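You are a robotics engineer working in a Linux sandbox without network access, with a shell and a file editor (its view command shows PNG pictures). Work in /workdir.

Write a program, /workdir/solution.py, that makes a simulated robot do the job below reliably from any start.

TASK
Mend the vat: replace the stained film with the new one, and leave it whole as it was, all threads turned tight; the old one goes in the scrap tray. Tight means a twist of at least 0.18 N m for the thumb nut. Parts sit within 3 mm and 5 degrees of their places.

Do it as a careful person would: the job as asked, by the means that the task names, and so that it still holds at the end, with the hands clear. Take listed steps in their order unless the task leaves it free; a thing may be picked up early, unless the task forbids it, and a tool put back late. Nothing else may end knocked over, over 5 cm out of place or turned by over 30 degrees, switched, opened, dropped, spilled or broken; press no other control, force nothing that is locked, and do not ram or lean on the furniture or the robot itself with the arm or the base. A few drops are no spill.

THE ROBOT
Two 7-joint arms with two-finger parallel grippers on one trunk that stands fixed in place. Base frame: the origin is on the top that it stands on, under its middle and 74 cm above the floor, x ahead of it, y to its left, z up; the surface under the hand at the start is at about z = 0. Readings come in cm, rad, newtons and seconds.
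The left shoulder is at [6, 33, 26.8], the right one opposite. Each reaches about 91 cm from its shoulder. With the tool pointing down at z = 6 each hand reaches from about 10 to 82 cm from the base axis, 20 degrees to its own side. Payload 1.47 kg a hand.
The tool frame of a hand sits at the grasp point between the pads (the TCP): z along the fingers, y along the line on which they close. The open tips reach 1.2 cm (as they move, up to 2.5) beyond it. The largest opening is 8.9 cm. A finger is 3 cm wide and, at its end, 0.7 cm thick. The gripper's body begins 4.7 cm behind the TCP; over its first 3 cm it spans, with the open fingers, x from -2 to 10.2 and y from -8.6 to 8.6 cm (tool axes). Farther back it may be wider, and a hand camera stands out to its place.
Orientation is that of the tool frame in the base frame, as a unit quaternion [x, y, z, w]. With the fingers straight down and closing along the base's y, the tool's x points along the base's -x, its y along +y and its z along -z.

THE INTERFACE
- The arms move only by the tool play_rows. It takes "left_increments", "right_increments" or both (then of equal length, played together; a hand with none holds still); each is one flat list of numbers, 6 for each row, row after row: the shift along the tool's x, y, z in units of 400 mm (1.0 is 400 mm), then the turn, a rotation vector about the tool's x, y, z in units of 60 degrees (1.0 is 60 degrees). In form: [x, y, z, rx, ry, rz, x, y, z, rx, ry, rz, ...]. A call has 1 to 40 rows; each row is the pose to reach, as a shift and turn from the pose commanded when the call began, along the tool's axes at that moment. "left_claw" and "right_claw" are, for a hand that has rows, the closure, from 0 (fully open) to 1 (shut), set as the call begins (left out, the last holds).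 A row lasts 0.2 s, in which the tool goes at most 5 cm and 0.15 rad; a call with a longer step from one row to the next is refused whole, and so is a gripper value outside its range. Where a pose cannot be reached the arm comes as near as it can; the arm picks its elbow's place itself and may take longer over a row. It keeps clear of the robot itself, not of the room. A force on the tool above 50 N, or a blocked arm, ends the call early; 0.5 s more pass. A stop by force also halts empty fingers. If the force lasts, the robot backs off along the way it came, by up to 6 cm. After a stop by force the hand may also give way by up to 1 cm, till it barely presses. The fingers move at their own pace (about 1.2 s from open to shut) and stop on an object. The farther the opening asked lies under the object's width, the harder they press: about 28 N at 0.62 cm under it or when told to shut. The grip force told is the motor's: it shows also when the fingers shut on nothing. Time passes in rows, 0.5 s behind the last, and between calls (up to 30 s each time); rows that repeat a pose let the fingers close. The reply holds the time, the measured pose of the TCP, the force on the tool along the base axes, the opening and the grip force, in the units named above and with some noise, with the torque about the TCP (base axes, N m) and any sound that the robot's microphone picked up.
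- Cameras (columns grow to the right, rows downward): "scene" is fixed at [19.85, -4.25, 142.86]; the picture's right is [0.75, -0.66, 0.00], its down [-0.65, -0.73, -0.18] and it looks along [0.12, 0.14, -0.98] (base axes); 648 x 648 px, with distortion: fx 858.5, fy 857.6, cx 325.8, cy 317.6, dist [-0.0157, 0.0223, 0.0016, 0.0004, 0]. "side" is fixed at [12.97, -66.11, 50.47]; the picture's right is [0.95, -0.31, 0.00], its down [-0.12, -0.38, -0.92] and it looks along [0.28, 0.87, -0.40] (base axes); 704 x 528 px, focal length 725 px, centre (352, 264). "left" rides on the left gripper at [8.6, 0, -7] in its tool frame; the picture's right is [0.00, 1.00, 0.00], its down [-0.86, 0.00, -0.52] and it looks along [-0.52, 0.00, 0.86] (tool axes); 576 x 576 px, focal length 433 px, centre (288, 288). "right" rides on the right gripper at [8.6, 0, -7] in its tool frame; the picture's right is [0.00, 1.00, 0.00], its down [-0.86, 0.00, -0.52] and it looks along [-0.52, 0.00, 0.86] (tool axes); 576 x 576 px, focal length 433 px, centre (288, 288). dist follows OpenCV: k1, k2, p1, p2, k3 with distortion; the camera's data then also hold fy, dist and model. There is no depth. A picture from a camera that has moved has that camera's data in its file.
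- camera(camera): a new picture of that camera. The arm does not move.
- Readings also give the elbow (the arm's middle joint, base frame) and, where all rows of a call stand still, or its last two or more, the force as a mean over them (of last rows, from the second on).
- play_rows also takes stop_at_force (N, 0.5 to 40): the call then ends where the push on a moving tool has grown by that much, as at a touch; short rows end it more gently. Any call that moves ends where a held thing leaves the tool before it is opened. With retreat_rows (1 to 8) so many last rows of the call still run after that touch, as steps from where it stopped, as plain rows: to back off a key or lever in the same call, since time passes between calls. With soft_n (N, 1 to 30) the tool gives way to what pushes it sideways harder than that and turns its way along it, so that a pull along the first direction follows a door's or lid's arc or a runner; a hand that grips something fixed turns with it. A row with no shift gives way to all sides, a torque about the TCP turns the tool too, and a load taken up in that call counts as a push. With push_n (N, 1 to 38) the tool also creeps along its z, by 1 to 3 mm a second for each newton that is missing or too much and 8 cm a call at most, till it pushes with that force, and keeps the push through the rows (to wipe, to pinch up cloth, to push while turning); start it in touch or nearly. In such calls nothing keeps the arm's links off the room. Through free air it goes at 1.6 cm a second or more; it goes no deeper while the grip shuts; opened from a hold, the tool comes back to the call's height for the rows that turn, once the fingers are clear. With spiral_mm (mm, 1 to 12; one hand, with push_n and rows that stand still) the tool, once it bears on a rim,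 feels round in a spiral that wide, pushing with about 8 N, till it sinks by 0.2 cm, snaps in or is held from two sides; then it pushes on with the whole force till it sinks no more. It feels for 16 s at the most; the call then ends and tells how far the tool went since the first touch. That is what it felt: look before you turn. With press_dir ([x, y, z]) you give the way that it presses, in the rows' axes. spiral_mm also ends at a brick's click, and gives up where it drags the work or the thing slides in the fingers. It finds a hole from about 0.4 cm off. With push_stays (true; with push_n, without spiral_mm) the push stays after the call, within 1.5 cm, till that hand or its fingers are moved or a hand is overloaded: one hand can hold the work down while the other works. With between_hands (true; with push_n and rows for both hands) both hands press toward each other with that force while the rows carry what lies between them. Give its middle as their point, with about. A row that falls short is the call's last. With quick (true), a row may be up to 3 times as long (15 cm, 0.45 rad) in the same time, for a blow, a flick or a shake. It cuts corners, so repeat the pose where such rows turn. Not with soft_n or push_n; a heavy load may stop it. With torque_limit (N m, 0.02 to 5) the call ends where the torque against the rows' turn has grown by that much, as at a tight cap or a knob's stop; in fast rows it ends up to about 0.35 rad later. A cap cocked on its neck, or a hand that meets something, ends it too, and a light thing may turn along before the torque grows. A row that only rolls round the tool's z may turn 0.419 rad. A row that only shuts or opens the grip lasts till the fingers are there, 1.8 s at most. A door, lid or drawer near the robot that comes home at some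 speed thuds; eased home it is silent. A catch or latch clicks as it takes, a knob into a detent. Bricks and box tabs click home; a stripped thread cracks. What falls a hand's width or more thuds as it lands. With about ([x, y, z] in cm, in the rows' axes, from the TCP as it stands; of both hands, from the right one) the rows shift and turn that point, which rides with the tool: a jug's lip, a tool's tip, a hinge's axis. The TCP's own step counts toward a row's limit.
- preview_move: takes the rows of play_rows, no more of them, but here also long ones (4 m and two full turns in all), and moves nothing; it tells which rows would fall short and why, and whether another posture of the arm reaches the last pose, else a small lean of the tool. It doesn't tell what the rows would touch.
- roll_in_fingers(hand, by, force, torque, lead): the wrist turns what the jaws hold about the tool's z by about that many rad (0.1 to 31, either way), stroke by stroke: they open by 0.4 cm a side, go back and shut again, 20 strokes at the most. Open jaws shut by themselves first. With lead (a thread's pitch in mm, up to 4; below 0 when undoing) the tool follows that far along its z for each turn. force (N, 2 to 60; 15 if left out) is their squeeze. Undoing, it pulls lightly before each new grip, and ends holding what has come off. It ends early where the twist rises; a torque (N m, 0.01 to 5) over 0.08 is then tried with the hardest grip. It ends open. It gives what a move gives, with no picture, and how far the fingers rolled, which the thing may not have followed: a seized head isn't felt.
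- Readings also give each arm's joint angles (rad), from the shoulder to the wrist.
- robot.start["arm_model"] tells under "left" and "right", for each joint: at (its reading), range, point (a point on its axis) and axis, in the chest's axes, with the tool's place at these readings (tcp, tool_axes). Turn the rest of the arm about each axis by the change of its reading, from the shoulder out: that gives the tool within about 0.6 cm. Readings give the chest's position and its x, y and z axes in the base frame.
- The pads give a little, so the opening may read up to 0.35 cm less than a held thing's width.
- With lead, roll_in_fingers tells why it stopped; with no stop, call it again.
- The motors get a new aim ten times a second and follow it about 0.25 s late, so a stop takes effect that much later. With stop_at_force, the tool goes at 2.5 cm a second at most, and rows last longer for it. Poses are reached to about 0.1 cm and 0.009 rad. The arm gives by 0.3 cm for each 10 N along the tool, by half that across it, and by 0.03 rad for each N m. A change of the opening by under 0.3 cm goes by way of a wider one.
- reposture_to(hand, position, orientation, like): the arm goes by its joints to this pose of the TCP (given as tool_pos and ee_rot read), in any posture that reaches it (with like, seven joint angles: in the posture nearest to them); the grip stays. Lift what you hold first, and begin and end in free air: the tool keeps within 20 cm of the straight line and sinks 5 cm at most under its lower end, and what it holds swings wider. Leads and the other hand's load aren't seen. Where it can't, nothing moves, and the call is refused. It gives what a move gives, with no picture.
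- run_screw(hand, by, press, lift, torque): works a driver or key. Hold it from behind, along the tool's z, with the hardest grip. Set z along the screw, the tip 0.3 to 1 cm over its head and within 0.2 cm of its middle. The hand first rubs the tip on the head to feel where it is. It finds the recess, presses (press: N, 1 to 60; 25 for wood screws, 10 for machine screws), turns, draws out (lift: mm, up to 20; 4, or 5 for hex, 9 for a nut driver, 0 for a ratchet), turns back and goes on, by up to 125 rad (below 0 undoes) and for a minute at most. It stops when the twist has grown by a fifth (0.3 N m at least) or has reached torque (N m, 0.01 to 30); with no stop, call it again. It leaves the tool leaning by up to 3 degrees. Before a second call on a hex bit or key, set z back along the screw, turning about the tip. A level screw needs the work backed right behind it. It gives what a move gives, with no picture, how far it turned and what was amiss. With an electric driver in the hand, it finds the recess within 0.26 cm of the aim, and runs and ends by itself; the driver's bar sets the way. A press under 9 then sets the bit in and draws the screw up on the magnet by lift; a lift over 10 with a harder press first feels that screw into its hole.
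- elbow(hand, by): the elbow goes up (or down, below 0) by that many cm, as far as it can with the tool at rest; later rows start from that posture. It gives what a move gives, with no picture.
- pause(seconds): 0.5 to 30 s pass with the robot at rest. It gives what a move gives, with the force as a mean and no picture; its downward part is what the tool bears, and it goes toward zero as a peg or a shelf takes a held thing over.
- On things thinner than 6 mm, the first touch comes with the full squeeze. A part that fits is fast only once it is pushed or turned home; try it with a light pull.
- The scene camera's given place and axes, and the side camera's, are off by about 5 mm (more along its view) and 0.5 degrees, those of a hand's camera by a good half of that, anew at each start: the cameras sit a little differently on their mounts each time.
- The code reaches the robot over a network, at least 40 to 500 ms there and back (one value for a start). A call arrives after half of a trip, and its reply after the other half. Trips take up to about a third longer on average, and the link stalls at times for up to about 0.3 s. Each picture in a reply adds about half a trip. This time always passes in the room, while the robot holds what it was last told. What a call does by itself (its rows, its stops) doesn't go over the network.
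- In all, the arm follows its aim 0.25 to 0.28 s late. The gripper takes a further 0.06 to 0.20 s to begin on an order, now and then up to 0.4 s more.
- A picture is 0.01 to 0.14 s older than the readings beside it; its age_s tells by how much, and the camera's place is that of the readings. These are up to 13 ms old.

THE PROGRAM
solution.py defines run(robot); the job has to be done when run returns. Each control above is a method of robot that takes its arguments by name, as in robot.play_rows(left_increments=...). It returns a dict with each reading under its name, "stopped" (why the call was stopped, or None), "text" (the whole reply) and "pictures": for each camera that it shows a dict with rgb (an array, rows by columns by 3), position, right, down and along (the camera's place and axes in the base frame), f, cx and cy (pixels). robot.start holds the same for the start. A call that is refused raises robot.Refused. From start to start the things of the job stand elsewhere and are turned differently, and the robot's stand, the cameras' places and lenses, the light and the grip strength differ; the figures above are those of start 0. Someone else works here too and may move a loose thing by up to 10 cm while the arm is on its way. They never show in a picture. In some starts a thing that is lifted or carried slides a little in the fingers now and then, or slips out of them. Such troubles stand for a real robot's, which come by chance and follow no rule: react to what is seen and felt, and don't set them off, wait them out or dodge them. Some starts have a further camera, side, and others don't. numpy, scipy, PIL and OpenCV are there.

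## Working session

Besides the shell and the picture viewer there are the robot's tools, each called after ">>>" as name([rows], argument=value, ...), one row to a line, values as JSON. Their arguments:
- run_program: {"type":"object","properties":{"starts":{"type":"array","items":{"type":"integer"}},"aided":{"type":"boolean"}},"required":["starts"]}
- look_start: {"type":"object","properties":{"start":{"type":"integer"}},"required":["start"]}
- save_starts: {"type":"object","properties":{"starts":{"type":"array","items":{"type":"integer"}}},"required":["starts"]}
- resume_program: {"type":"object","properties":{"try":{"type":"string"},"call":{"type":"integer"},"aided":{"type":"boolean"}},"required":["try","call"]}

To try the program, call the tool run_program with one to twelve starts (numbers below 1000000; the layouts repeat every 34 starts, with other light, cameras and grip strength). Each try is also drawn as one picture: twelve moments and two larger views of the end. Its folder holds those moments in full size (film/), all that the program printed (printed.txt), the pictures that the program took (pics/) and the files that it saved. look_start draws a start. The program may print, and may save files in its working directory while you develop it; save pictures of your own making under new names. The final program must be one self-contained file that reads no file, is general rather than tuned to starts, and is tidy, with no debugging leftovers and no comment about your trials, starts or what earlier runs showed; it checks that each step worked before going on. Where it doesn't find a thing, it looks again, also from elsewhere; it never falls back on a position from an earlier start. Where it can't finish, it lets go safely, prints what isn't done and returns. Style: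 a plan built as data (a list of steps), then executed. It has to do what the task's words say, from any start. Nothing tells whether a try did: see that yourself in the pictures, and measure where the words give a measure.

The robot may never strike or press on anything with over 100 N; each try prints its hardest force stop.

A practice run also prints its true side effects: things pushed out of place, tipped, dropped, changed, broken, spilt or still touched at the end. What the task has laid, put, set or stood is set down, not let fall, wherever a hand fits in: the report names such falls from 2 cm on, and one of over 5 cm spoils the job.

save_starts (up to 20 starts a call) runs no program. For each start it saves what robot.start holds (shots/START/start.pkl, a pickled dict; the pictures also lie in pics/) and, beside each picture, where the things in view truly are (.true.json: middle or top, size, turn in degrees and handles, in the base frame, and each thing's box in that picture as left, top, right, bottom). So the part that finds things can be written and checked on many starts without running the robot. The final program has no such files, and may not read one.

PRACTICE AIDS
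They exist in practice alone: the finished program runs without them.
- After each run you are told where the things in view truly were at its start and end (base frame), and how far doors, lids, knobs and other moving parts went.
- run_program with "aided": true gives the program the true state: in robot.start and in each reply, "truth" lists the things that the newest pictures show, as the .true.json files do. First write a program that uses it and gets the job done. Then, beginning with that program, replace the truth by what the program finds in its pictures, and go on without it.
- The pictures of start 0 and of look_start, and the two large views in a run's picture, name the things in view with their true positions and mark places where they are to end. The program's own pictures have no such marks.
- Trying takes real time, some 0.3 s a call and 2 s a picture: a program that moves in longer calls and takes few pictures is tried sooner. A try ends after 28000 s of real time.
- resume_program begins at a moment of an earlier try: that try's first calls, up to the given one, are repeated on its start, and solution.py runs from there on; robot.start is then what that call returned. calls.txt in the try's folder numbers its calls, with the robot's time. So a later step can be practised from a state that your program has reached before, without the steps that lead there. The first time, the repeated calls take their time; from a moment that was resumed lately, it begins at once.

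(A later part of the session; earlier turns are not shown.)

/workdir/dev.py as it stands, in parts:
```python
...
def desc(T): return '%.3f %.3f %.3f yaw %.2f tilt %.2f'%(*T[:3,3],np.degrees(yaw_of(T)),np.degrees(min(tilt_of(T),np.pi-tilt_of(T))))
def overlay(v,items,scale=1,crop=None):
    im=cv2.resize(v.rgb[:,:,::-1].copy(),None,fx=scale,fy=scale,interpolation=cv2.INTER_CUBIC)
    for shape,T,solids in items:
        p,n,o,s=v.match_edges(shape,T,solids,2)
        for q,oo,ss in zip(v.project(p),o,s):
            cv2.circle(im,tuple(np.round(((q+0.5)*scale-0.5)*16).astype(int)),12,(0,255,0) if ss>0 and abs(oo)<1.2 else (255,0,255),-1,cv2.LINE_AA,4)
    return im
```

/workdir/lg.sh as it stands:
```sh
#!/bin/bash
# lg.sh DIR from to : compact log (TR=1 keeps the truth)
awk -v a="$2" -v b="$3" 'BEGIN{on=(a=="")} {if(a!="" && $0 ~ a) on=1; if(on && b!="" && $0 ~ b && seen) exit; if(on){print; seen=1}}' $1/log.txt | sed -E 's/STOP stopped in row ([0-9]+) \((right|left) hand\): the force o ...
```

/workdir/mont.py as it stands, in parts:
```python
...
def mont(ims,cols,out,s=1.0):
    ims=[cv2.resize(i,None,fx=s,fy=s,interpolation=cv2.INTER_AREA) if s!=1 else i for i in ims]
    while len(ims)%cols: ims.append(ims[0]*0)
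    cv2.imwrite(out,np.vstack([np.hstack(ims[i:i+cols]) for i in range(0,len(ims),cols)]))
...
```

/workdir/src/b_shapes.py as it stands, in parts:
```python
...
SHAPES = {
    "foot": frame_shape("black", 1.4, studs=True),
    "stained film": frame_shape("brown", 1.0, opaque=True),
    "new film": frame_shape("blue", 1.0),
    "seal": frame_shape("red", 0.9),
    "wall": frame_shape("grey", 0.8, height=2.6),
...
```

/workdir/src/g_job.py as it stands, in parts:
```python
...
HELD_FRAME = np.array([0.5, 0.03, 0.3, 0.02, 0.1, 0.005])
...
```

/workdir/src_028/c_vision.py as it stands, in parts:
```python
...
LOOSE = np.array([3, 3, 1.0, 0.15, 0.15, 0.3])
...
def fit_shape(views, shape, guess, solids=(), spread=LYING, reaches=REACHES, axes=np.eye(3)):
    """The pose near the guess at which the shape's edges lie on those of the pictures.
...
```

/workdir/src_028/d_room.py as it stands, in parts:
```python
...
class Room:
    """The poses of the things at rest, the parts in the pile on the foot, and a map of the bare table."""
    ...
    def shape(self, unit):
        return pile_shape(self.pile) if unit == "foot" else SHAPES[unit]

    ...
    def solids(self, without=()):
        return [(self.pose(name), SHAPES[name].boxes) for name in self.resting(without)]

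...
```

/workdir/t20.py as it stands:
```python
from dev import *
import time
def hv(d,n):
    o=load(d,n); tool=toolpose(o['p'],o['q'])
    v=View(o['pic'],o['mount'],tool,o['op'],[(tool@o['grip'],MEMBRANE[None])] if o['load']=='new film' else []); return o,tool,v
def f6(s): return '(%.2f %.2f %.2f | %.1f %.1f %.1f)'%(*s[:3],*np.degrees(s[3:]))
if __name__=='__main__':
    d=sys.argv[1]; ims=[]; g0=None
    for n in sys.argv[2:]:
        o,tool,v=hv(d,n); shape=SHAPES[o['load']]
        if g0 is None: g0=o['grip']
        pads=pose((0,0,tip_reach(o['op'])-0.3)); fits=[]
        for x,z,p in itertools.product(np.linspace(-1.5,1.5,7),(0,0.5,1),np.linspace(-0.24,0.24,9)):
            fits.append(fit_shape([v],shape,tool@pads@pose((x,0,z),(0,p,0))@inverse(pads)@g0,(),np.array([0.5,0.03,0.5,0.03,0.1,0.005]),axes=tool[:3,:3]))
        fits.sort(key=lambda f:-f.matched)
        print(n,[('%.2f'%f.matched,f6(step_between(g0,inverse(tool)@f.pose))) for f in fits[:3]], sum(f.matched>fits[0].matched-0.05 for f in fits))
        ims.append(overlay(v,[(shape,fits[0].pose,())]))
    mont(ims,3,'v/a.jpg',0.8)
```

View /workdir/v/a.jpg

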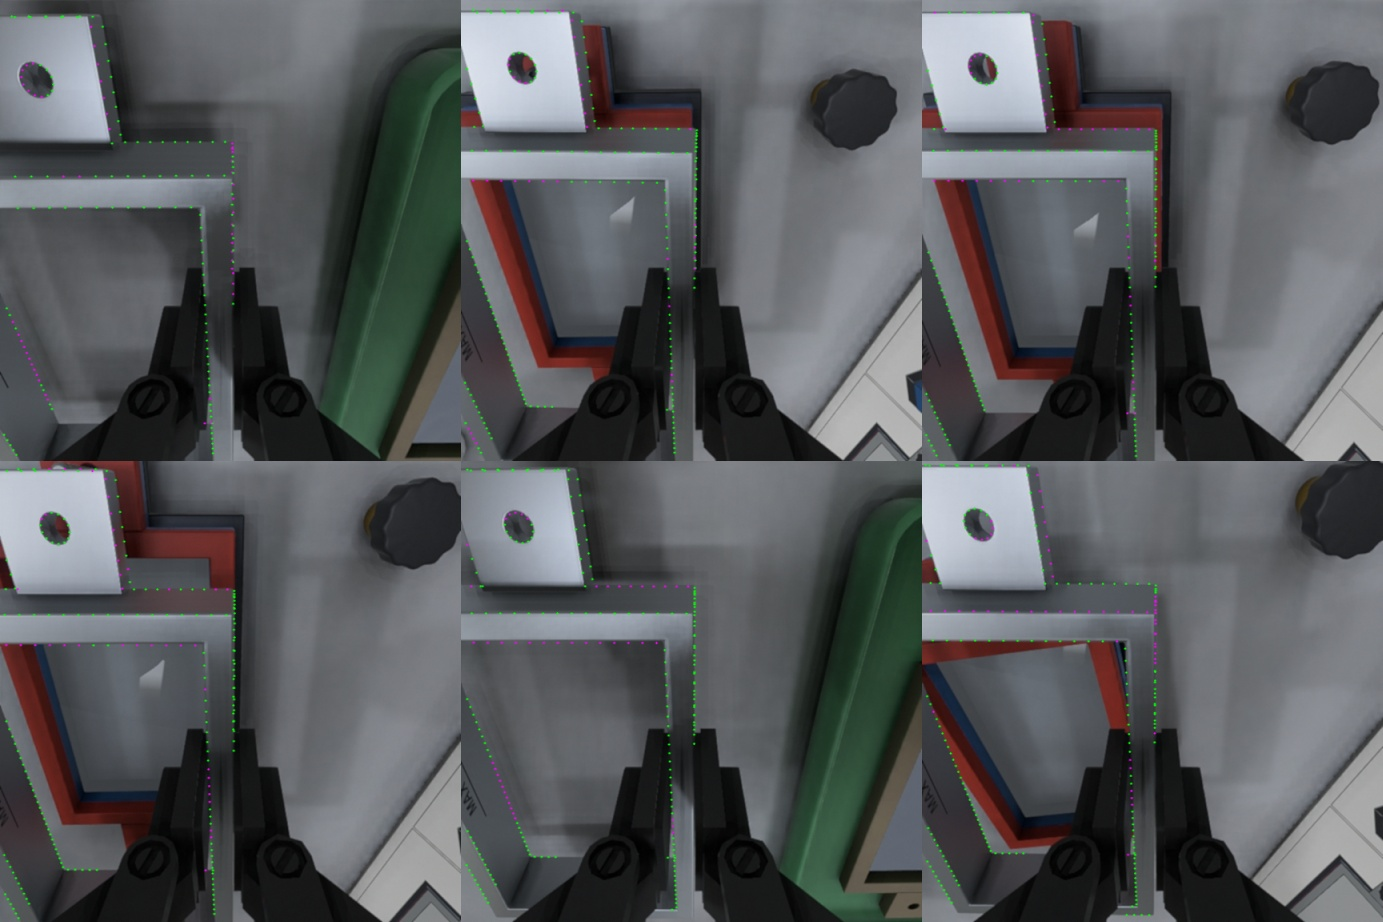

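```bash
cd /workdir && python3 - <<'P'
import re,glob,numpy as np
rows=[]
for d in sorted(glob.glob('runs/0[12]*_start*')):
    try: L=open(d+'/log.txt').read().split('\n')
    except: continue
    if int(d[5:8])<19 or d.endswith('110'): continue
    pic=None
    for l in L:
        m=re.match(r'\s*\[pic (\d+)',l)
        if m: pic=m.group(1)
        m=re.match(r'held (.*?) <.*> m(\S+) n(\d+) c(\S+) \((.*) \| (.*)\)',l)
        if m:
            s=np.array(m.group(5).split()+m.group(6).split(),float); rows.append((m.group(1),float(m.group(2)),s))
            if abs(s[:3]).max()>0.28 or abs(s[3:]).max()>2.2 or float(m.group(2))<0.6: print(d[5:],pic,l[5:])
for n in('wall','seal','new film','stained film','first nut'):
    m=np.array([r[1] for r in rows if r[0]==n]); print(n,len(m),np.percentile(m,[0,5,25,50]))
P
cat > t21.py <<'P'
from t20 import *
d=sys.argv[1]; ims=[]
for n in sys.argv[2:]:
    o,tool,v=hv(d,n); r=Room(); r.poses=o['poses']; r.pile=o['pile']
    g=fit_shape([v],SHAPES[o['load']],tool@o['grip'],(),HELD_FRAME,axes=tool[:3,:3]) if o['load'] else None
    so=r.solids(without=r.pile)+([(g.pose,SHAPES[o['load']].boxes)] if g else [])
    f=fit_shape([v],r.shape('foot'),r.poses['foot'],so); print(n,f.matched,desc(f.pose),o['pic'].get('age_s'))
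    f2=fit_shape([v],r.shape('foot'),f.pose,so,LOOSE); print('   ',f2.matched,desc(f2.pose))
    ims.append(overlay(v,[(r.shape('foot'),f.pose,so)],1.3))
mont(ims,2,'v/a.jpg')
P
OMP_NUM_THREADS=1 python3 t21.py runs/029_start110 48 50
```

```text
020_start0 21 first nut <30.95 22.46 2.54 y0.8 t9.0> m0.34 n134 c0.51 (-0.70 -0.01 -0.05 | -0.01 -10.51 0.00)
020_start0 22 first nut <31.52 8.61 4.07 y-45.0 t9.2> m0.31 n136 c0.51 (-0.70 -0.04 -0.03 | -0.04 -9.31 0.00)
020_start0 23 first nut <31.50 8.48 4.06 y-45.3 t9.8> m0.28 n135 c0.51 (-0.71 -0.04 -0.05 | -0.05 -10.00 0.00)
020_start0 24 first nut <31.47 8.58 3.96 y-44.8 t10.7> m0.29 n134 c0.51 (-0.80 -0.06 -0.05 | -0.08 -10.85 0.01)
020_start0 25 first nut <31.72 8.73 4.12 y-44.8 t9.9> m0.29 n135 c0.51 (-0.71 -0.06 -0.05 | -0.08 -10.14 0.01)
020_start0 26 first nut <31.40 8.67 3.99 y-45.1 t10.8> m0.28 n134 c0.51 (-0.86 -0.04 -0.05 | -0.06 -10.73 0.01)
020_start1 14 first nut <36.08 -0.08 4.07 y45.0 t0.2> m0.54 n138 c0.77 (-0.02 0.02 0.00 | -0.10 0.14 -0.00)
020_start10 17 second nut <22.21 -15.76 6.69 y137.2 t0.2> m0.57 n140 c0.77 (0.07 0.00 0.00 | -0.00 -0.01 0.00)
020_start10 49 first nut <39.99 1.02 1.61 y44.6 t0.1> m0.58 n124 c0.80 (-0.03 -0.01 0.00 | 0.01 0.09 0.00)
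020_start10 59 second nut <19.15 -14.45 6.66 y130.7 t0.7> m0.56 n126 c0.80 (0.06 0.02 -0.01 | 0.01 0.41 -0.00)
020_start11 12 first nut <35.98 1.06 4.00 y45.0 t0.3> m0.56 n142 c0.84 (-0.05 0.00 -0.01 | -0.00 -0.24 0.00)
020_start11 16 second nut <32.96 -13.00 4.01 y45.2 t0.7> m0.55 n142 c0.83 (-0.07 -0.06 -0.01 | -0.07 -0.39 -0.00)
020_start11 53 second nut <10.80 -8.80 6.68 y2.2 t0.1> m0.57 n139 c0.82 (0.08 0.02 0.00 | 0.03 -0.08 0.00)
020_start12 12 first nut <16.98 6.01 4.03 y67.6 t0.4> m0.49 n140 c0.79 (0.01 0.01 -0.01 | 0.02 -0.60 0.00)
020_start12 15 second nut <29.86 -16.49 6.62 y-166.1 t0.2> m0.56 n142 c0.79 (-0.13 -0.00 -0.02 | 0.01 0.05 0.00)
020_start12 16 second nut <42.86 -24.02 3.88 y22.6 t0.5> m0.56 n142 c0.79 (0.04 0.02 -0.01 | 0.02 0.42 0.00)
020_start12 45 first nut <17.07 5.84 1.60 y67.6 t0.1> m0.56 n123 c0.82 (-0.02 0.09 -0.00 | 0.07 0.01 0.00)
020_start12 52 second nut <43.20 -24.07 1.65 y22.3 t0.4> m0.57 n125 c0.77 (0.01 0.07 -0.00 | 0.10 -0.37 -0.00)
020_start12 53 second nut <25.17 -19.79 6.49 y34.9 t0.2> m0.59 n123 c0.77 (0.02 0.03 -0.00 | 0.05 0.16 0.00)
020_start2 17 second nut <28.53 -25.90 6.69 y-19.7 t0.4> m0.57 n141 c0.78 (-0.05 0.03 -0.00 | 0.06 0.05 -0.00)
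020_start2 18 second nut <35.95 -28.09 4.12 y0.3 t0.6> m0.51 n141 c0.78 (-0.04 0.01 -0.01 | 0.04 0.43 0.00)
020_start2 51 second nut <27.70 -26.55 6.47 y16.1 t0.4> m0.53 n134 c0.79 (-0.00 0.02 -0.00 | -0.01 0.08 -0.00)
020_start3 17 second nut <27.72 -23.84 6.70 y120.0 t1.2> m0.59 n138 c0.78 (-0.04 0.05 -0.01 | 0.04 -0.86 -0.00)
020_start3 18 second nut <30.86 -32.07 4.02 y0.1 t0.3> m0.53 n124 c0.77 (0.02 0.01 -0.02 | 0.02 -0.05 -0.00)
020_start6 18 second nut <47.98 -19.86 4.27 y22.3 t0.3> m0.51 n142 c0.79 (-0.04 -0.04 -0.01 | -0.06 -0.09 0.00)
020_start6 62 second nut <48.12 -20.25 1.65 y22.7 t0.3> m0.53 n136 c0.79 (0.01 0.07 -0.01 | 0.09 -0.25 -0.00)
020_start6 63 second nut <25.01 -26.40 6.38 y19.2 t0.2> m0.53 n140 c0.80 (-0.05 -0.01 -0.01 | -0.07 -0.08 -0.00)
020_start7 12 first nut <16.96 7.91 3.93 y67.3 t0.2> m0.56 n127 c0.78 (-0.03 -0.00 0.00 | -0.05 -0.23 0.00)
020_start7 16 second nut <28.92 -22.00 4.05 y22.8 t0.6> m0.55 n134 c0.74 (-0.01 -0.04 -0.00 | -0.05 -0.09 0.00)
020_start7 35 new film <21.85 -29.70 4.24 y33.8 t6.7> m0.62 n305 c0.72 (0.25 -0.01 0.67 | -2.30 5.70 -0.00)
020_start7 36 new film <20.85 -7.20 5.81 y98.4 t7.2> m0.77 n329 c0.98 (0.20 0.11 0.89 | -3.33 7.22 0.05)
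020_start7 47 first nut <16.88 8.00 1.68 y67.3 t0.8> m0.56 n139 c0.79 (-0.08 -0.07 -0.00 | -0.10 -0.67 -0.00)
020_start8 17 second nut <24.96 -19.35 6.60 y0.5 t0.2> m0.55 n141 c0.77 (0.13 0.01 0.01 | -0.03 -0.06 -0.00)
020_start8 18 second nut <35.09 -26.23 4.14 y22.5 t0.7> m0.59 n138 c0.77 (0.02 0.03 0.01 | 0.06 -0.65 0.00)
020_start8 53 first nut <32.05 -0.14 1.54 y45.0 t0.2> m0.55 n141 c0.77 (-0.07 0.05 -0.01 | 0.05 -0.09 0.00)
020_start8 58 second nut <24.41 -19.35 6.41 y36.1 t0.3> m0.55 n127 c0.78 (-0.03 0.00 0.00 | 0.03 0.48 0.00)
020_start9 17 second nut <15.34 -11.92 6.60 y169.0 t1.6> m0.56 n138 c0.75 (0.11 0.02 0.00 | 0.06 -0.99 -0.00)
020_start9 51 first nut <19.80 11.97 1.52 y67.2 t0.3> m0.59 n133 c0.78 (-0.04 0.10 -0.00 | 0.10 -0.07 0.00)
022_start1 17 second nut <12.55 -12.62 6.65 y-168.5 t0.2> m0.53 n140 c0.77 (0.16 0.01 0.01 | 0.08 -0.02 -0.00)
022_start1 18 second nut <33.05 -17.97 3.83 y22.5 t0.9> m0.56 n140 c0.77 (0.03 0.01 0.01 | 0.03 -0.62 0.00)
022_start3 14 first nut <10.96 -9.93 4.03 y-22.6 t0.4> m0.56 n125 c0.77 (-0.06 0.02 -0.00 | -0.00 -0.59 -0.00)
022_start3 18 second nut <32.94 -31.02 3.93 y-0.1 t0.4> m0.49 n127 c0.80 (0.05 -0.00 -0.02 | 0.04 0.36 0.00)
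025_start3 36 seal <29.11 26.96 3.11 y0.2 t3.4> m0.67 n225 c0.94 (0.74 0.05 0.44 | -1.91 2.63 -0.15)
025_start3 53 wall <30.54 -15.53 6.14 y70.2 t2.6> m0.81 n237 c0.90 (0.04 -0.01 0.43 | -0.87 2.44 -0.17)
026_start0 36 first nut <48.67 24.66 2.47 y-143.4 t80.5> m0.74 n136 c0.95 (-0.13 0.07 -0.42 | 0.05 4.94 0.00)
026_start0 37 first nut <33.23 7.85 4.16 y135.2 t2.3> m0.85 n140 c0.93 (0.17 -0.12 -0.29 | -0.06 2.32 0.00)
026_start2 26 first nut <27.00 -5.94 2.51 y86.1 t76.8> m0.86 n96 c0.98 (0.30 0.01 -0.37 | 0.03 -1.51 -0.00)
026_start2 31 first nut <39.20 -0.40 2.45 y70.5 t77.8> m0.74 n93 c0.99 (0.27 -0.03 -0.41 | -0.04 -2.36 0.00)
026_start2 53 first nut <25.98 -4.83 2.54 y-54.4 t76.9> m0.78 n94 c0.96 (0.09 0.07 -0.32 | 0.11 -1.57 -0.00)
026_start2 62 second nut <25.80 -4.23 2.54 y134.9 t75.1> m0.73 n99 c0.98 (0.06 -0.00 -0.30 | 0.01 -0.13 -0.00)
026_start9 101 second nut <44.04 5.10 5.20 y45.0 t178.2> m0.81 n160 c0.83 (0.11 -0.01 -0.09 | 0.03 -2.27 -0.00)
026_start9 113 second nut <44.01 5.06 5.23 y45.2 t178.3> m0.85 n144 c0.86 (0.19 -0.04 -0.04 | 0.04 -2.32 -0.00)
027_start12 15 second nut <29.51 -16.60 6.48 y-167.8 t2.6> m0.83 n140 c0.87 (0.06 -0.03 0.06 | -0.08 -2.49 0.00)
027_start12 28 first nut <16.25 3.50 2.78 y67.8 t78.2> m0.83 n101 c0.99 (0.06 -0.03 -0.39 | -0.05 -2.92 0.00)
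027_start7 24 first nut <33.49 -5.10 2.58 y121.9 t77.0> m0.80 n97 c0.98 (0.18 -0.00 -0.33 | -0.00 -1.74 -0.00)
027_start7 51 second nut <29.21 -31.20 3.52 y99.7 t77.2> m0.80 n98 c0.99 (0.14 0.04 -0.37 | 0.06 -1.82 -0.00)
027_start9 26 first nut <31.68 0.75 5.16 y-138.0 t177.5> m0.90 n160 c0.82 (0.12 0.04 -0.08 | -0.02 -2.59 0.00)
027_start9 67 first nut <43.93 -13.71 2.68 y91.1 t78.4> m0.84 n98 c0.97 (0.00 0.01 -0.45 | -0.00 -2.78 0.00)
027_start9 76 first nut <26.24 -4.33 5.33 y-167.0 t177.7> m0.87 n160 c0.75 (0.19 -0.00 -0.14 | 0.06 -2.24 -0.00)
027_start9 89 first nut <44.00 -11.81 2.63 y90.5 t76.6> m0.82 n97 c0.96 (0.12 0.02 -0.30 | 0.03 -1.48 -0.00)
028_start1 30 first nut <16.12 5.71 2.63 y69.3 t78.3> m0.83 n93 c0.99 (0.09 -0.05 -0.48 | -0.06 -3.09 0.00)
028_start1 49 first nut <40.86 7.04 5.13 y-71.3 t89.0> m0.81 n139 c0.89 (-0.25 -0.07 0.23 | -0.14 -3.82 0.00)
028_start1 62 second nut <39.45 -15.48 2.35 y-158.7 t77.9> m0.77 n97 c0.99 (0.22 -0.02 -0.39 | -0.05 -2.45 0.00)
028_start12 28 first nut <41.97 -26.51 2.77 y69.8 t78.1> m0.81 n99 c0.98 (-0.01 0.01 -0.44 | 0.01 -2.82 -0.00)
028_start12 42 second nut <29.72 2.50 2.54 y-20.7 t77.5> m0.81 n99 c0.97 (0.20 -0.00 -0.38 | -0.02 -2.16 0.00)
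028_start12 43 second nut <46.96 -28.09 4.04 y-67.4 t2.7> m0.86 n96 c0.99 (0.04 0.01 -0.14 | 0.02 -2.68 -0.00)
028_start12 50 second nut <11.24 2.29 2.45 y62.9 t77.2> m0.79 n99 c0.99 (0.16 -0.04 -0.37 | -0.07 -2.26 0.00)
028_start12 68 first nut <19.44 -57.11 2.69 y-160.2 t77.6> m0.78 n96 c0.98 (0.00 -0.05 -0.40 | -0.08 -2.31 0.00)
028_start12 81 second nut <14.57 9.98 2.15 y-22.0 t71.1> m0.77 n98 c0.98 (0.34 -0.05 -0.01 | -0.06 4.47 -0.00)
028_start12 82 second nut <13.43 4.83 4.10 y157.8 t2.7> m0.87 n89 c0.99 (-0.06 -0.02 -0.20 | -0.00 -2.74 0.00)
028_start3 36 first nut <41.28 -27.56 2.37 y83.3 t75.4> m0.82 n95 c0.99 (0.16 0.03 -0.29 | 0.04 -0.31 0.00)
028_start3 45 second nut <42.06 -15.56 3.39 y73.5 t94.3> m0.95 n160 c0.90 (-0.01 0.00 -0.29 | 0.01 1.45 0.00)
028_start3 49 second nut <33.13 -29.33 2.63 y-91.1 t77.6> m0.73 n99 c0.99 (0.05 0.02 -0.38 | 0.05 -2.34 -0.00)
028_start3 63 first nut <30.57 -27.01 2.48 y-86.4 t76.1> m0.73 n96 c0.99 (0.21 -0.01 -0.35 | -0.00 -0.88 -0.00)
028_start3 83 second nut <36.97 -26.49 2.56 y-90.9 t77.2> m0.73 n97 c0.99 (0.05 -0.01 -0.35 | 0.01 -1.95 -0.00)
028_start3 92 second nut <27.58 -24.20 6.19 y-54.0 t1.1> m0.87 n126 c0.83 (0.02 0.04 0.29 | 0.02 1.05 0.00)
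028_start9 31 second nut <39.94 -6.86 2.52 y87.8 t77.3> m0.82 n96 c0.98 (0.13 -0.04 -0.32 | -0.08 -1.76 0.00)
028_start9 44 first nut <41.08 4.49 2.52 y-67.9 t76.5> m0.74 n96 c0.99 (0.12 -0.05 -0.32 | -0.07 -1.16 -0.00)
028_start9 57 second nut <40.91 2.57 2.36 y-69.0 t77.9> m0.78 n97 c0.99 (0.09 -0.02 -0.17 | -0.02 -2.31 0.00)
029_start105 39 seal <24.50 -15.33 6.18 y115.9 t3.0> m0.69 n232 c0.88 (0.87 0.07 0.40 | -1.40 2.75 0.07)
029_start105 40 seal <25.13 -16.89 6.78 y116.3 t1.8> m0.87 n242 c0.98 (-0.90 -0.02 -0.10 | 1.75 0.69 -0.11)
029_start105 43 wall <14.05 5.60 1.72 y100.0 t1.1> m0.70 n190 c0.95 (0.55 0.11 -0.16 | -0.88 0.09 -0.15)
029_start105 44 wall <24.98 -16.66 6.63 y116.0 t0.2> m0.75 n209 c0.86 (-0.50 -0.00 -0.01 | -0.21 0.00 0.12)
029_start106 18 second nut <33.30 -40.17 4.13 y-22.3 t0.3> m0.76 n125 c0.83 (0.35 0.01 -0.02 | -0.00 -0.24 -0.00)
029_start106 47 new film <18.19 -6.48 5.71 y98.6 t6.6> m0.53 n288 c0.99 (1.14 0.04 0.67 | -3.85 5.58 -0.14)
029_start106 49 new film <28.65 -29.19 3.87 y0.2 t3.0> m0.72 n281 c0.96 (-0.22 0.06 -0.01 | -1.36 -2.55 0.24)
wall 112 [0.7  0.72 0.74 0.78]
seal 114 [0.67   0.7765 0.8225 0.86  ]
new film 61 [0.53 0.72 0.82 0.85]
stained film 57 [0.75  0.808 0.86  0.88 ]
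first nut 328 [0.28 0.6  0.79 0.86]
48 0.5064695009242144 22.824 -10.378 0.003 yaw 100.85 tilt 0.00 0.035
    0.723404255319149 22.818 -10.374 0.085 yaw 101.21 tilt 2.34
50 0.6502636203866432 22.837 -10.405 0.003 yaw 100.98 tilt 0.00 0.039
    0.6882882882882883 22.841 -10.389 0.088 yaw 101.31 tilt 2.32
```

View /workdir/v/a.jpg

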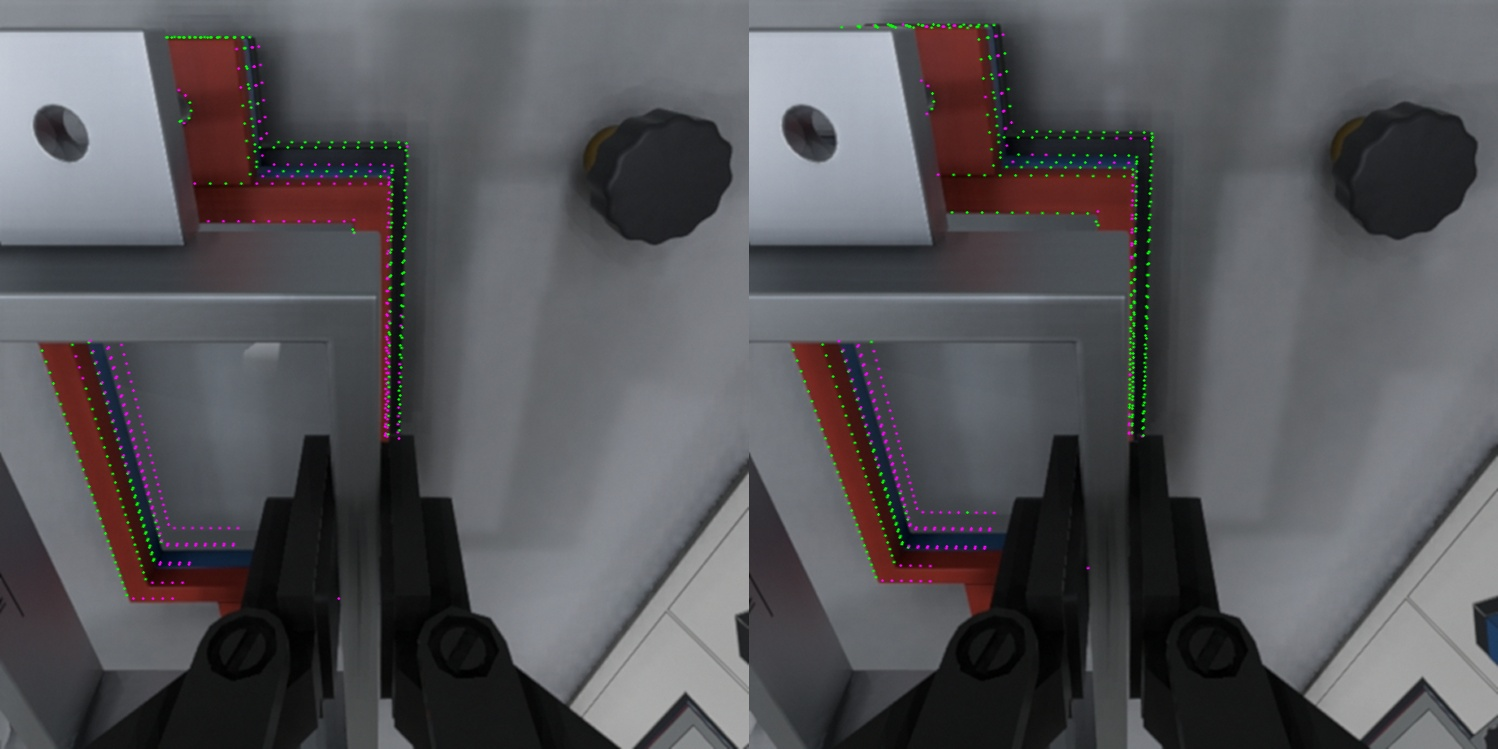

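```bash
cd /workdir && ./lg.sh runs/029_start106 "STEP take off the second nut" "STEP take off the wall" | grep -vE "claw=0.(55|81)" | sed -E 's/ T \[[^]]*\]//; s/ J \[[^]]*\]//' | cut -c1-150 | head -60; echo ......; ./lg.sh runs/029_start106 "STEP put on the new film" "STEP put on the seal" | sed -E 's/ T \[[^]]*\]//; s/ J \[[^]]*\]//' | cut -c1-170 | head -70
```

```text
STEP take off the second nut
sweep second nut 22.12 right [-2.9,2.9]
[pic 16 right]
sight foot <18.21 -7.27 0.00 y98.0 t0.0> m0.85 n773 c0.94
206.2 r play2  p [19.5,-16.09,14.3] psi 51.44 tilt 0.3 F [-0.1,0.3,-0.5] op 4.03/0
209.4 r play12 force=4.0 p [19.38,-16.18,8.72] psi 51.44 tilt 0.2 F [0.2,-1.2,0.5] op 4.03/0
210.6 r play2  p [19.45,-16.06,8.27] psi 50.93 tilt 0.1 F [0.9,-0.3,-0.8] op 4.03/0
211.9 r play2  p [19.49,-16.17,8.39] psi 51.44 tilt 0.1 F [-0.5,-0.1,0.1] op 4.03/0
289.6 r play5 force=3.0 p [19.57,-16.3,9.22] psi 167.95 tilt 0.2 F [-0.2,-1.1,0.3] op 2.69/22 TOUCH r5
290.8 r play2  p [19.55,-16.3,9.0] psi 168.52 tilt 0.4 F [-0.7,-0.7,1.1] op 2.69/22
301.6 r play5 force=3.0 p [19.54,-16.32,9.45] psi 152.71 tilt 0.5 F [-0.3,0.6,-1.1] op 2.62/24
303.2 r play4 force=9.0 p [19.5,-16.28,11.29] psi 152.71 tilt 0.5 F [0.1,0.1,-0.1] op 2.62/24
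[pic 17 right]
held second nut <19.49 -16.25 6.56 y152.7 t0.7> m0.90 n141 c0.85 (0.06 0.01 0.01 | 0.00 -0.22 -0.00)
sight foot <18.30 -7.43 0.00 y98.1 t0.0> m0.87 n651 c0.99
310.2 r play23  p [32.1,-37.43,8.83] psi -15.29 tilt 0.2 F [0.9,0.0,0.4] op 2.57/22
311.6 r play3  p [32.91,-39.99,8.84] psi -22.26 tilt 0.1 F [-0.4,-0.3,0.4] op 2.57/23
[pic 18 right]
held second nut <33.30 -40.17 4.13 y-22.3 t0.3> m0.76 n125 c0.83 (0.35 0.01 -0.02 | -0.00 -0.24 -0.00)
314.6 r play7 force=4.0 p [32.64,-39.8,5.5] psi -22.73 tilt 0.6 F [-0.6,-0.1,0.6] op 2.57/22 TOUCH r7
TROUBLE the right hand met something on its way down
318.0 r play13 force=15.0 p [32.69,-39.84,12.05] psi -22.73 tilt 0.6 F [-0.1,-0.6,0.2] op 2.57/23
320.0 r play11  p [33.22,-35.01,9.74] psi 0.11 tilt 0.2 F [-0.6,-0.2,0.1] op 1.62/0 STOP stopped in row 5 (right hand): the held thing left the tool; 
TROUBLE the right hand did not arrive: stopped in row 5 (right hand): the held thing left the tool; the commanded pose is now the measured one
321.4 r play1 claw=0.67 p [33.19,-35.01,9.6] psi -0.00 tilt 0.3 F [0.0,-0.3,-0.9] op 2.92/0
323.2 r play5 force=15.0 p [33.11,-35.01,12.03] psi -0.00 tilt 0.3 F [0.2,-0.2,0.5] op 2.92/0
325.7 r play7 claw=0.0 p [41.16,-30.39,24.26] psi 30.27 tilt 2.8 F [0.2,-0.7,0.0] op 8.81/0
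[pic 19 right]
sight second nut <33.54 -35.45 0.00 y0.1 t0.0> m0.57 n129 c0.74
search <33.07 -36.02 0.00 y0.0 t0.0> m0.94 n131 c0.87
331.9 r play14 claw=0.0 p [17.1,1.15,24.1] psi 98.92 tilt 2.8 F [0.0,0.4,-1.0] op 8.81/0
[pic 20 right]
sight foot <18.25 -7.42 0.00 y98.3 t0.0> m0.88 n1145 c0.99
335.8 r play11 claw=0.0 p [44.03,12.2,25.76] psi 49.77 tilt 25.6 F [-0.1,0.5,0.9] op 8.81/0
[pic 21 right]
sight first nut <44.94 13.13 0.00 y45.0 t0.0> m0.88 n109 c0.99
search <44.94 13.13 0.00 y0.0 t0.0> m0.93 n107 c0.99
340.4 r play13 claw=0.0 p [36.73,-24.83,24.46] psi 40.50 tilt 3.1 F [-0.9,0.1,0.1] op 8.81/0
[pic 22 right]
sight new film <29.72 -30.24 0.00 y10.2 t0.0> m0.97 n471 c0.99
[pic 23 right]
sight second nut <33.13 -36.05 0.00 y-0.0 t0.0> m0.86 n117 c0.87
search <33.13 -36.05 0.00 y0.0 t0.0> m0.86 n117 c0.87
346.1 r play2  p [33.16,-36.05,10.72] psi 44.92 tilt 0.0 F [-0.3,0.1,-0.3] op 3.99/0
349.3 r play12 force=4.0 p [33.17,-36.03,5.04] psi 44.92 tilt 0.0 F [-0.5,0.1,0.4] op 3.99/0
350.5 r play2  p [33.17,-36.05,4.75] psi 44.92 tilt 0.1 F [0.2,-0.4,-0.2] op 3.99/0
352.2 r play1 claw=0.82 p [33.17,-36.09,4.75] psi 45.39 tilt 0.1 F [0.0,-0.8,-0.4] op 2.69/26
353.8 r play4 force=9.0 p [33.25,-36.05,6.28] psi 45.39 tilt 0.1 F [-0.7,-0.1,-0.5] op 2.69/25
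[pic 24 right]
held second nut <33.26 -36.11 1.57 y0.4 t0.7> m0.85 n138 c0.84 (-0.04 0.04 -0.01 | 0.08 -0.78 0.00)
356.9 r play7  p [32.87,-40.08,8.91] psi 67.32 tilt 0.3 F [-0.3,0.6,-0.9] op 2.69/26
[pic 25 right]
held second nut <32.85 -40.05 4.19 y22.3 t0.1> m0.88 n140 c0.85 (0.04 -0.07 0.01 | -0.08 0.54 -0.00)
359.6 r play7 force=4.0 p [33.0,-39.93,5.26] psi 67.32 tilt 0.3 F [-0.6,0.5,0.0] op 2.69/25
361.8 r play12 force=2.0 p [33.05,-39.98,4.76] psi 67.67 tilt 0.3 F [0.3,-0.2,1.0] op 2.69/26 TOUCH r7
364.8 r play4  p [33.06,-39.93,13.63] psi 67.67 tilt 0.3 F [-0.1,0.6,-0.5] op 4.06/0
[pic 26 right]
sight second nut <33.06 -39.91 0.00 y22.5 t0.0> m0.87 n117 c0.88
search <33.06 -39.91 0.00 y-0.0 t0.0> m0.85 n119 c0.87
......
STEP put on the new film
458.9 r play13 claw=0.73 p [30.72,-25.92,11.85] psi 10.21 tilt 0.3 F [-0.4,-0.3,-1.2] op 2.40/0
[pic 40 right]
sight new film <29.72 -30.26 0.00 y10.1 t0.0> m0.96 n439 c0.99
460.8 r play2  p [30.76,-25.6,8.72] psi 10.21 tilt 0.3 F [-0.1,-0.1,-0.6] op 2.40/0
464.2 r play12 force=4.0 p [30.92,-25.63,3.44] psi 10.21 tilt 0.2 F [-0.8,0.3,0.6] op 2.40/0 STOP stopped in row 12 (right hand): the force on the tool passed its limit a
TROUBLE the right hand met something on its way down
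465.6 r play1 claw=0.58 p [30.91,-25.64,3.43] psi 10.21 tilt 0.2 F [0.6,0.3,0.2] op 3.72/0  ['stops so far: 1,the hardest at 50 N']
470.0 r play18 force=15.0 p [30.89,-25.69,12.02] psi 10.10 tilt 0.1 F [-0.1,-0.6,0.0] op 3.72/0  ['stops so far: 1,the hardest at 50 N']
474.1 r play15 claw=0.0 p [16.85,1.21,24.15] psi 98.60 tilt 2.7 F [0.2,0.4,-0.9] op 8.91/0  ['stops so far: 1,the hardest at 50 N']
[pic 41 right]
sight foot <18.19 -7.40 0.00 y98.3 t0.0> m0.93 n609 c0.99
478.8 r play15 claw=0.0 p [38.61,-28.97,24.29] psi 7.12 tilt 3.0 F [0.8,-0.2,0.1] op 8.91/0  ['stops so far: 1,the hardest at 50 N']
[pic 42 right]
sight new film <30.08 -29.82 0.00 y11.5 t0.0> m0.20 n464 c0.08
search <22.92 -29.51 0.00 y9.2 t0.0> m0.99 n465 c0.99
482.1 r play5 claw=0.0 p [41.39,-36.86,24.16] psi 19.81 tilt 2.7 F [-0.5,-0.1,-1.0] op 8.91/0  ['stops so far: 1,the hardest at 50 N']
[pic 43 right]
sight second nut <33.06 -39.91 0.00 y22.5 t0.0> m0.92 n134 c0.87
search <33.06 -39.90 0.00 y-0.0 t0.0> m0.93 n132 c0.87
487.2 r play13 claw=0.0 p [38.89,-1.61,24.19] psi 71.60 tilt 2.8 F [-0.3,-0.7,-0.1] op 8.91/0  ['stops so far: 1,the hardest at 50 N']
[pic 44 right]
sight wall <36.07 -9.98 -0.00 y89.8 t0.0> m0.95 n474 c0.99
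491.4 r play13 claw=0.73 p [28.04,-33.04,12.0] psi 9.29 tilt 0.4 F [1.0,0.8,0.4] op 2.33/0  ['stops so far: 1,the hardest at 50 N']
[pic 45 right]
sight new film <22.85 -29.55 0.00 y9.3 t0.0> m0.95 n426 c0.99
493.4 r play2  p [27.93,-33.17,8.72] psi 9.29 tilt 0.3 F [0.2,0.4,-0.6] op 2.33/0  ['stops so far: 1,the hardest at 50 N']
496.6 r play12 force=4.0 p [27.9,-33.09,2.99] psi 9.29 tilt 0.5 F [0.9,-0.5,0.5] op 2.33/0  ['stops so far: 1,the hardest at 50 N']
497.8 r play2  p [27.84,-33.07,2.77] psi 9.40 tilt 0.1 F [0.1,-0.4,0.3] op 2.33/0  ['stops so far: 1,the hardest at 50 N']
499.4 r play1 claw=1.0 p [27.85,-33.07,2.78] psi 9.40 tilt 0.2 F [0.5,-0.3,-0.3] op 1.00/27  ['stops so far: 1,the hardest at 50 N']
501.2 r play4 force=9.0 p [27.78,-33.03,4.4] psi 9.29 tilt 0.1 F [-0.2,-0.3,-0.7] op 1.00/28  ['stops so far: 1,the hardest at 50 N']
[pic 46 right]
held new film <22.86 -29.53 1.76 y9.4 t0.2> m0.93 n254 c0.98 (0.07 0.04 -0.13 | 0.02 0.32 -0.23)
506.7 r play17  p [21.92,-2.76,8.99] psi 98.11 tilt 0.2 F [-0.4,-0.5,-0.3] op 1.02/28  ['stops so far: 1,the hardest at 50 N']
[pic 47 right]
held new film <18.19 -6.48 5.71 y98.6 t6.6> m0.53 n288 c0.99 (1.14 0.04 0.67 | -3.85 5.58 -0.14)
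sight foot <18.25 -7.43 0.00 y98.2 t0.0> m0.30 n234 c0.27
search <15.69 -7.37 0.00 y81.8 t0.0> m0.69 n282 c0.79
TROUBLE the foot has moved
514.3 r play7 force=15.0 p [21.67,-2.68,12.15] psi 98.11 tilt 0.3 F [0.2,0.7,-0.7] op 1.02/28  ['stops so far: 1,the hardest at 50 N']
517.9 r play10  p [14.47,-1.49,16.86] psi 103.65 tilt 0.5 F [-0.9,-0.1,-1.6] op 1.02/27  ['stops so far: 1,the hardest at 50 N']
[pic 48 right]
sight foot <15.66 -7.32 0.00 y81.6 t0.0> m0.84 n391 c0.98
booked {new film <29.00 -29.00 0.00 y0.0 t0.0>}
523.7 r play18  p [32.31,-33.55,6.51] psi -0.31 tilt 7.0 F [0.6,0.3,-0.4] op 1.02/27  ['stops so far: 1,the hardest at 50 N']
[pic 49 right]
held new film <28.65 -29.19 3.87 y0.2 t3.0> m0.72 n281 c0.96 (-0.22 0.06 -0.01 | -1.36 -2.55 0.24)
526.3 r play7 force=4.0 p [32.58,-33.44,3.55] psi -0.37 tilt 6.0 F [-0.2,0.8,0.2] op 1.02/28  ['stops so far: 1,the hardest at 50 N']
528.5 r play14 force=2.0 p [32.55,-33.36,2.79] psi -0.25 tilt 5.8 F [-0.1,0.1,-0.3] op 1.02/27 TOUCH r7
529.7 r play1 claw=0.73 p [32.54,-33.36,2.78] psi -0.25 tilt 5.9 F [0.5,-0.2,-0.5] op 2.44/0  ['stops so far: 1,the hardest at 50 N']
531.3 r play4  p [33.1,-34.11,11.5] psi -0.49 tilt 6.1 F [-0.7,0.1,-0.2] op 2.44/0  ['stops so far: 1,the hardest at 50 N']
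[pic 50 right]
sight new film <28.99 -28.84 0.00 y0.0 t0.0> m0.76 n393 c0.85
search <28.05 -28.84 0.00 y0.0 t0.0> m0.96 n394 c0.99
534.0 r play4 claw=0.73 p [29.74,-33.21,11.92] psi 0.00 tilt 0.2 F [0.1,1.7,0.5] op 2.44/0  ['stops so far: 1,the hardest at 50 N']
[pic 51 right]
sight new film <28.06 -28.84 0.00 y0.0 t0.0> m0.92 n438 c0.99
535.9 r play2  p [29.74,-33.17,8.84] psi 0.12 tilt 0.3 F [0.1,0.2,0.0] op 2.44/0  ['stops so far: 1,the hardest at 50 N']
539.2 r play12 force=4.0 p [30.03,-33.05,3.18] psi 0.00 tilt 0.2 F [0.6,-0.5,0.1] op 2.44/0  ['stops so far: 1,the hardest at 50 N']
540.4 r play2  p [29.92,-33.13,2.73] psi 0.11 tilt 0.5 F [-0.8,-0.2,1.2] op 2.44/0  ['stops so far: 1,the hardest at 50 N']
542.0 r play1 claw=1.0 p [29.93,-33.13,2.74] psi 0.11 tilt 0.5 F [0.2,0.5,0.7] op 0.98/28  ['stops so far: 1,the hardest at 50 N']
543.6 r play4 force=9.0 p [29.82,-33.23,4.26] psi 0.11 tilt 0.5 F [0.1,-0.3,-0.2] op 0.98/27  ['stops so far: 1,the hardest at 50 N']
[pic 52 right]
held new film <27.98 -28.97 1.64 y0.1 t0.2> m0.90 n251 c0.98 (0.04 0.04 -0.12 | -0.15 0.20 -0.11)
548.2 r play15  p [19.94,-6.04,9.29] psi 81.72 tilt 0.6 F [-0.5,-0.1,-0.6] op 0.98/27  ['stops so far: 1,the hardest at 50 N']
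[pic 53 right]
held new film <15.44 -7.23 6.64 y81.7 t0.5> m0.89 n258 c0.98 (-0.01 -0.02 0.02 | 0.03 0.07 0.06)
sight foot <15.66 -7.35 0.00 y81.5 t0.0> m0.80 n245 c0.94
search <15.66 -7.35 0.00 y81.5 t0.0> m0.79 n245 c0.93
foot alone <15.66 -7.35 0.00 y81.5 t0.0> m0.81 n245 c0.94 (0.00 0.00 0.00 | -0.00 0.00 -0.01)
```

```bash
cd /workdir && tr() { grep -B$3 -A$4 -m$5 "TROUBLE $2" runs/029_start$1/log.txt | sed -E 's/STOP stopped in row ([0-9]+) \((right|left) hand\): the force on the tool changed.*/TOUCH r\1/; s/ +$//; s/^ +//; s/, /,/g; s/ T \[[^]]*\]//; s/ J \[[^]]*\]//' | cut -c1-150; echo -------; }; tr 102 "the fingers" 7 7 1; tr 103 "the fingers" 7 7 1; tr 107 "the right hand met" 5 22 1 | grep -v play; ./lg.sh runs/029_start104 "STEP lay the st" "STEP put on the new" | sed -E 's/ T \[[^]]*\]//; s/ J \[[^]]*\]//' | grep -vE "play2 |claw=0.0" | cut -c1-150
```

```text
[pic 45 left]
sight first nut <30.75 8.16 0.00 y-45.0 t0.0> m0.92 n120 c0.87
search <30.76 8.14 0.00 y-0.0 t0.0> m0.92 n116 c0.87
513.3 l play2  p [30.71,8.22,10.77] psi -44.92 tilt 0.4 F [0.1,-0.4,0.8] op 3.94/0
516.3 l play12 force=4.0 p [31.09,7.97,4.94] psi -45.28 tilt 0.1 F [0.3,0.0,0.1] op 3.94/0
517.3 l play2  p [30.78,8.15,4.66] psi -44.77 tilt 0.2 F [0.5,0.2,0.9] op 3.94/0
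518.8 l play1 claw=0.82 p [30.78,8.16,4.66] psi -44.77 tilt 0.2 F [-0.1,-0.3,0.6] op 1.57/0
TROUBLE the fingers did not close on the first nut
520.0 l play1 claw=0.68 p [30.78,8.16,4.66] psi -44.77 tilt 0.2 F [0.6,0.4,0.0] op 2.86/0
523.6 l play15 force=15.0 p [30.78,8.22,12.03] psi -44.77 tilt 0.2 F [0.7,-0.1,0.8] op 2.86/0
525.8 l play7 claw=0.0 p [33.48,5.39,25.73] psi -45.00 tilt 14.1 F [0.6,0.2,0.2] op 8.84/0
[pic 46 left]
sight first nut <30.75 8.16 0.00 y-45.0 t0.0> m0.00 n112 c0.03
search <36.18 12.88 0.00 y0.0 t0.0> m0.92 n111 c0.92
sweep first nut 21.09 left [-2.9,2.9]
-------
[pic 49 right]
sight second nut <32.07 -17.96 0.00 y22.5 t0.0> m0.84 n124 c0.89
search <32.07 -17.96 0.00 y0.0 t0.0> m0.90 n119 c0.87
615.3 r play2  p [32.08,-18.01,10.68] psi 22.37 tilt 0.2 F [-0.1,0.5,0.1] op 3.99/0
618.4 r play12 force=4.0 p [32.08,-17.88,5.01] psi 22.73 tilt 0.2 F [-0.2,0.6,-0.5] op 3.99/0
619.6 r play2  p [32.04,-17.98,4.72] psi 22.60 tilt 0.1 F [0.2,0.0,-0.4] op 3.99/0
620.9 r play1 claw=0.82 p [32.04,-17.97,4.73] psi 22.73 tilt 0.1 F [-0.6,-0.2,0.1] op 1.61/0
TROUBLE the fingers did not close on the second nut
622.2 r play1 claw=0.67 p [32.04,-17.97,4.73] psi 22.73 tilt 0.1 F [0.7,-0.9,-0.5] op 2.90/0
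626.0 r play15 force=15.0 p [32.01,-17.97,12.02] psi 22.73 tilt 0.1 F [-0.6,0.1,-1.0] op 2.90/0
628.3 r play7 claw=0.0 p [35.39,-16.1,25.55] psi 29.77 tilt 14.5 F [0.8,0.6,0.0] op 8.87/0
[pic 50 right]
sight second nut <32.07 -17.96 0.00 y22.5 t0.0> m0.00 n109 c0.03
search <30.47 -25.71 0.00 y-0.0 t0.0> m0.94 n125 c0.86
sweep second nut 22.59 right [-2.9,2.9]
-------
[pic 31 right]
sight new film <21.79 -18.90 0.00 y166.1 t0.0> m0.95 n438 c0.99
TROUBLE the right hand met something on its way down
[pic 32 right]
sight foot <31.70 1.94 0.00 y70.7 t0.0> m0.97 n643 c0.99
[pic 33 right]
sight new film <21.64 -19.25 0.00 y164.2 t0.0> m0.07 n470 c0.08
search <13.56 -14.77 0.00 y165.4 t0.0> m0.98 n506 c0.99
[pic 34 right]
sight first nut <42.87 -1.07 0.00 y45.0 t0.0> m0.94 n111 c0.96
search <42.87 -1.07 0.00 y-0.0 t0.0> m0.95 n112 c0.94
[pic 35 right]
sight second nut <40.95 -7.90 0.00 y45.0 t0.0> m0.94 n129 c0.90
search <40.95 -7.90 0.00 y-0.0 t0.0> m0.93 n129 c0.88
[pic 36 right]
sight wall <18.03 3.17 0.00 y69.9 t0.0> m0.84 n480 c0.99
[pic 37 right]
-------
STEP lay the stained film in the scrap tray
337.2 r play14 claw=0.73 p [22.33,-15.68,12.54] psi 138.42 tilt 0.2 F [-0.1,-0.2,0.1] op 2.35/0
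[pic 29 right]
sight foot <20.69 -20.12 0.00 y138.7 t0.0> m0.85 n782 c0.99
341.5 r play12 force=4.0 p [22.32,-15.74,4.15] psi 138.78 tilt 0.2 F [0.3,-0.2,0.2] op 2.35/0
343.9 r play1 claw=1.0 p [22.23,-15.7,3.66] psi 138.31 tilt 0.3 F [-0.9,-0.2,0.6] op 1.00/27
346.9 r play12 force=9.0 p [22.15,-15.65,9.3] psi 138.27 tilt 0.4 F [-0.1,-0.2,-0.4] op 1.00/27
[pic 30 right]
held stained film <20.62 -20.08 6.64 y138.6 t0.3> m0.84 n316 c0.99 (-0.02 -0.00 -0.11 | -0.01 0.25 0.05)
sight foot <20.66 -20.11 0.00 y138.4 t0.0> m0.85 n167 c0.92
352.1 r play21  p [36.59,11.27,7.05] psi 0.23 tilt 0.2 F [0.7,-0.1,-0.9] op 1.00/28
[pic 31 right]
held stained film <34.80 15.53 4.41 y0.4 t0.4> m0.87 n314 c0.97 (0.04 0.05 -0.02 | -0.11 -0.14 0.16)
sight tray <34.28 14.41 -0.00 y1.2 t0.0> m0.79 n51 c0.86
search <39.40 14.43 -0.00 y0.2 t0.0> m0.90 n44 c0.95
TROUBLE the tray has moved
355.4 r play10 force=15.0 p [36.48,11.24,12.14] psi 0.23 tilt 0.2 F [-0.7,-0.1,0.0] op 0.00/22 STOP stopped in row 10 (right hand): the held thing lef
359.1 r play15  p [39.51,20.29,16.95] psi 89.35 tilt 0.4 F [0.4,-0.1,-0.2] op 0.00/22
[pic 32 right]
sight tray <39.76 14.53 -0.00 y-4.2 t0.0> m0.50 n109 c0.60
search <34.39 15.84 -0.00 y0.2 t0.0> m0.85 n94 c0.73
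363.3 r play15  p [36.17,12.54,7.18] psi -0.23 tilt 0.4 F [-0.5,-0.1,0.4] op 0.00/22
TROUBLE the stained film has left the fingers
364.7 r play1 claw=0.74 p [36.17,12.54,7.18] psi -0.23 tilt 0.4 F [0.1,-0.4,-0.3] op 2.32/0
367.3 r play10 force=15.0 p [36.11,12.57,12.03] psi -0.23 tilt 0.4 F [0.1,0.5,0.3] op 2.32/0
[pic 33 right]
sight stained film <34.34 17.02 1.31 y-0.2 t19.5> m0.16 n415 c0.13
search <36.52 12.69 0.42 y0.4 t0.2> m0.98 n404 c0.99
[pic 34 right]
sight foot <20.64 -20.10 0.00 y138.8 t0.0> m0.94 n600 c0.99
[pic 35 right]
sight first nut <34.80 -28.02 0.00 y-0.0 t0.0> m0.93 n110 c0.97
search <34.86 -28.03 0.00 y0.0 t0.0> m0.95 n110 c0.97
[pic 36 right]
sight second nut <40.79 -26.89 0.00 y-0.0 t0.0> m0.90 n110 c0.97
search <40.79 -26.89 0.00 y-0.0 t0.0> m0.90 n110 c0.97
382.8 r play13 claw=0.73 p [37.96,8.59,11.86] psi 0.57 tilt 0.5 F [0.0,0.3,0.3] op 2.41/0
[pic 37 right]
sight stained film <36.51 12.73 0.53 y0.4 t0.2> m0.97 n414 c0.99
386.9 r play12 force=4.0 p [38.49,8.35,5.06] psi 0.57 tilt 0.1 F [0.1,0.3,-0.3] op 2.41/0 TOUCH r11
TROUBLE the right hand met something on its way down
388.3 r play1 claw=0.58 p [38.49,8.35,5.05] psi 0.57 tilt 0.1 F [-0.2,0.0,0.0] op 3.71/0
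391.7 r play14 force=15.0 p [38.43,8.37,11.96] psi 0.69 tilt 0.1 F [0.2,0.1,0.4] op 3.71/0
[pic 38 right]
sight tray <34.50 15.78 -0.00 y0.1 t0.0> m0.63 n232 c0.58
search <34.76 14.55 -0.00 y0.0 t0.0> m0.82 n232 c1.00
[pic 39 right]
sight wall <33.04 -8.99 0.00 y-60.2 t0.0> m0.97 n470 c0.99
[pic 40 right]
sight seal <13.96 7.12 0.00 y110.0 t0.0> m0.98 n470 c0.99
[pic 41 right]
sight stained film <36.55 12.75 0.46 y0.5 t0.7> m0.99 n504 c0.99
```

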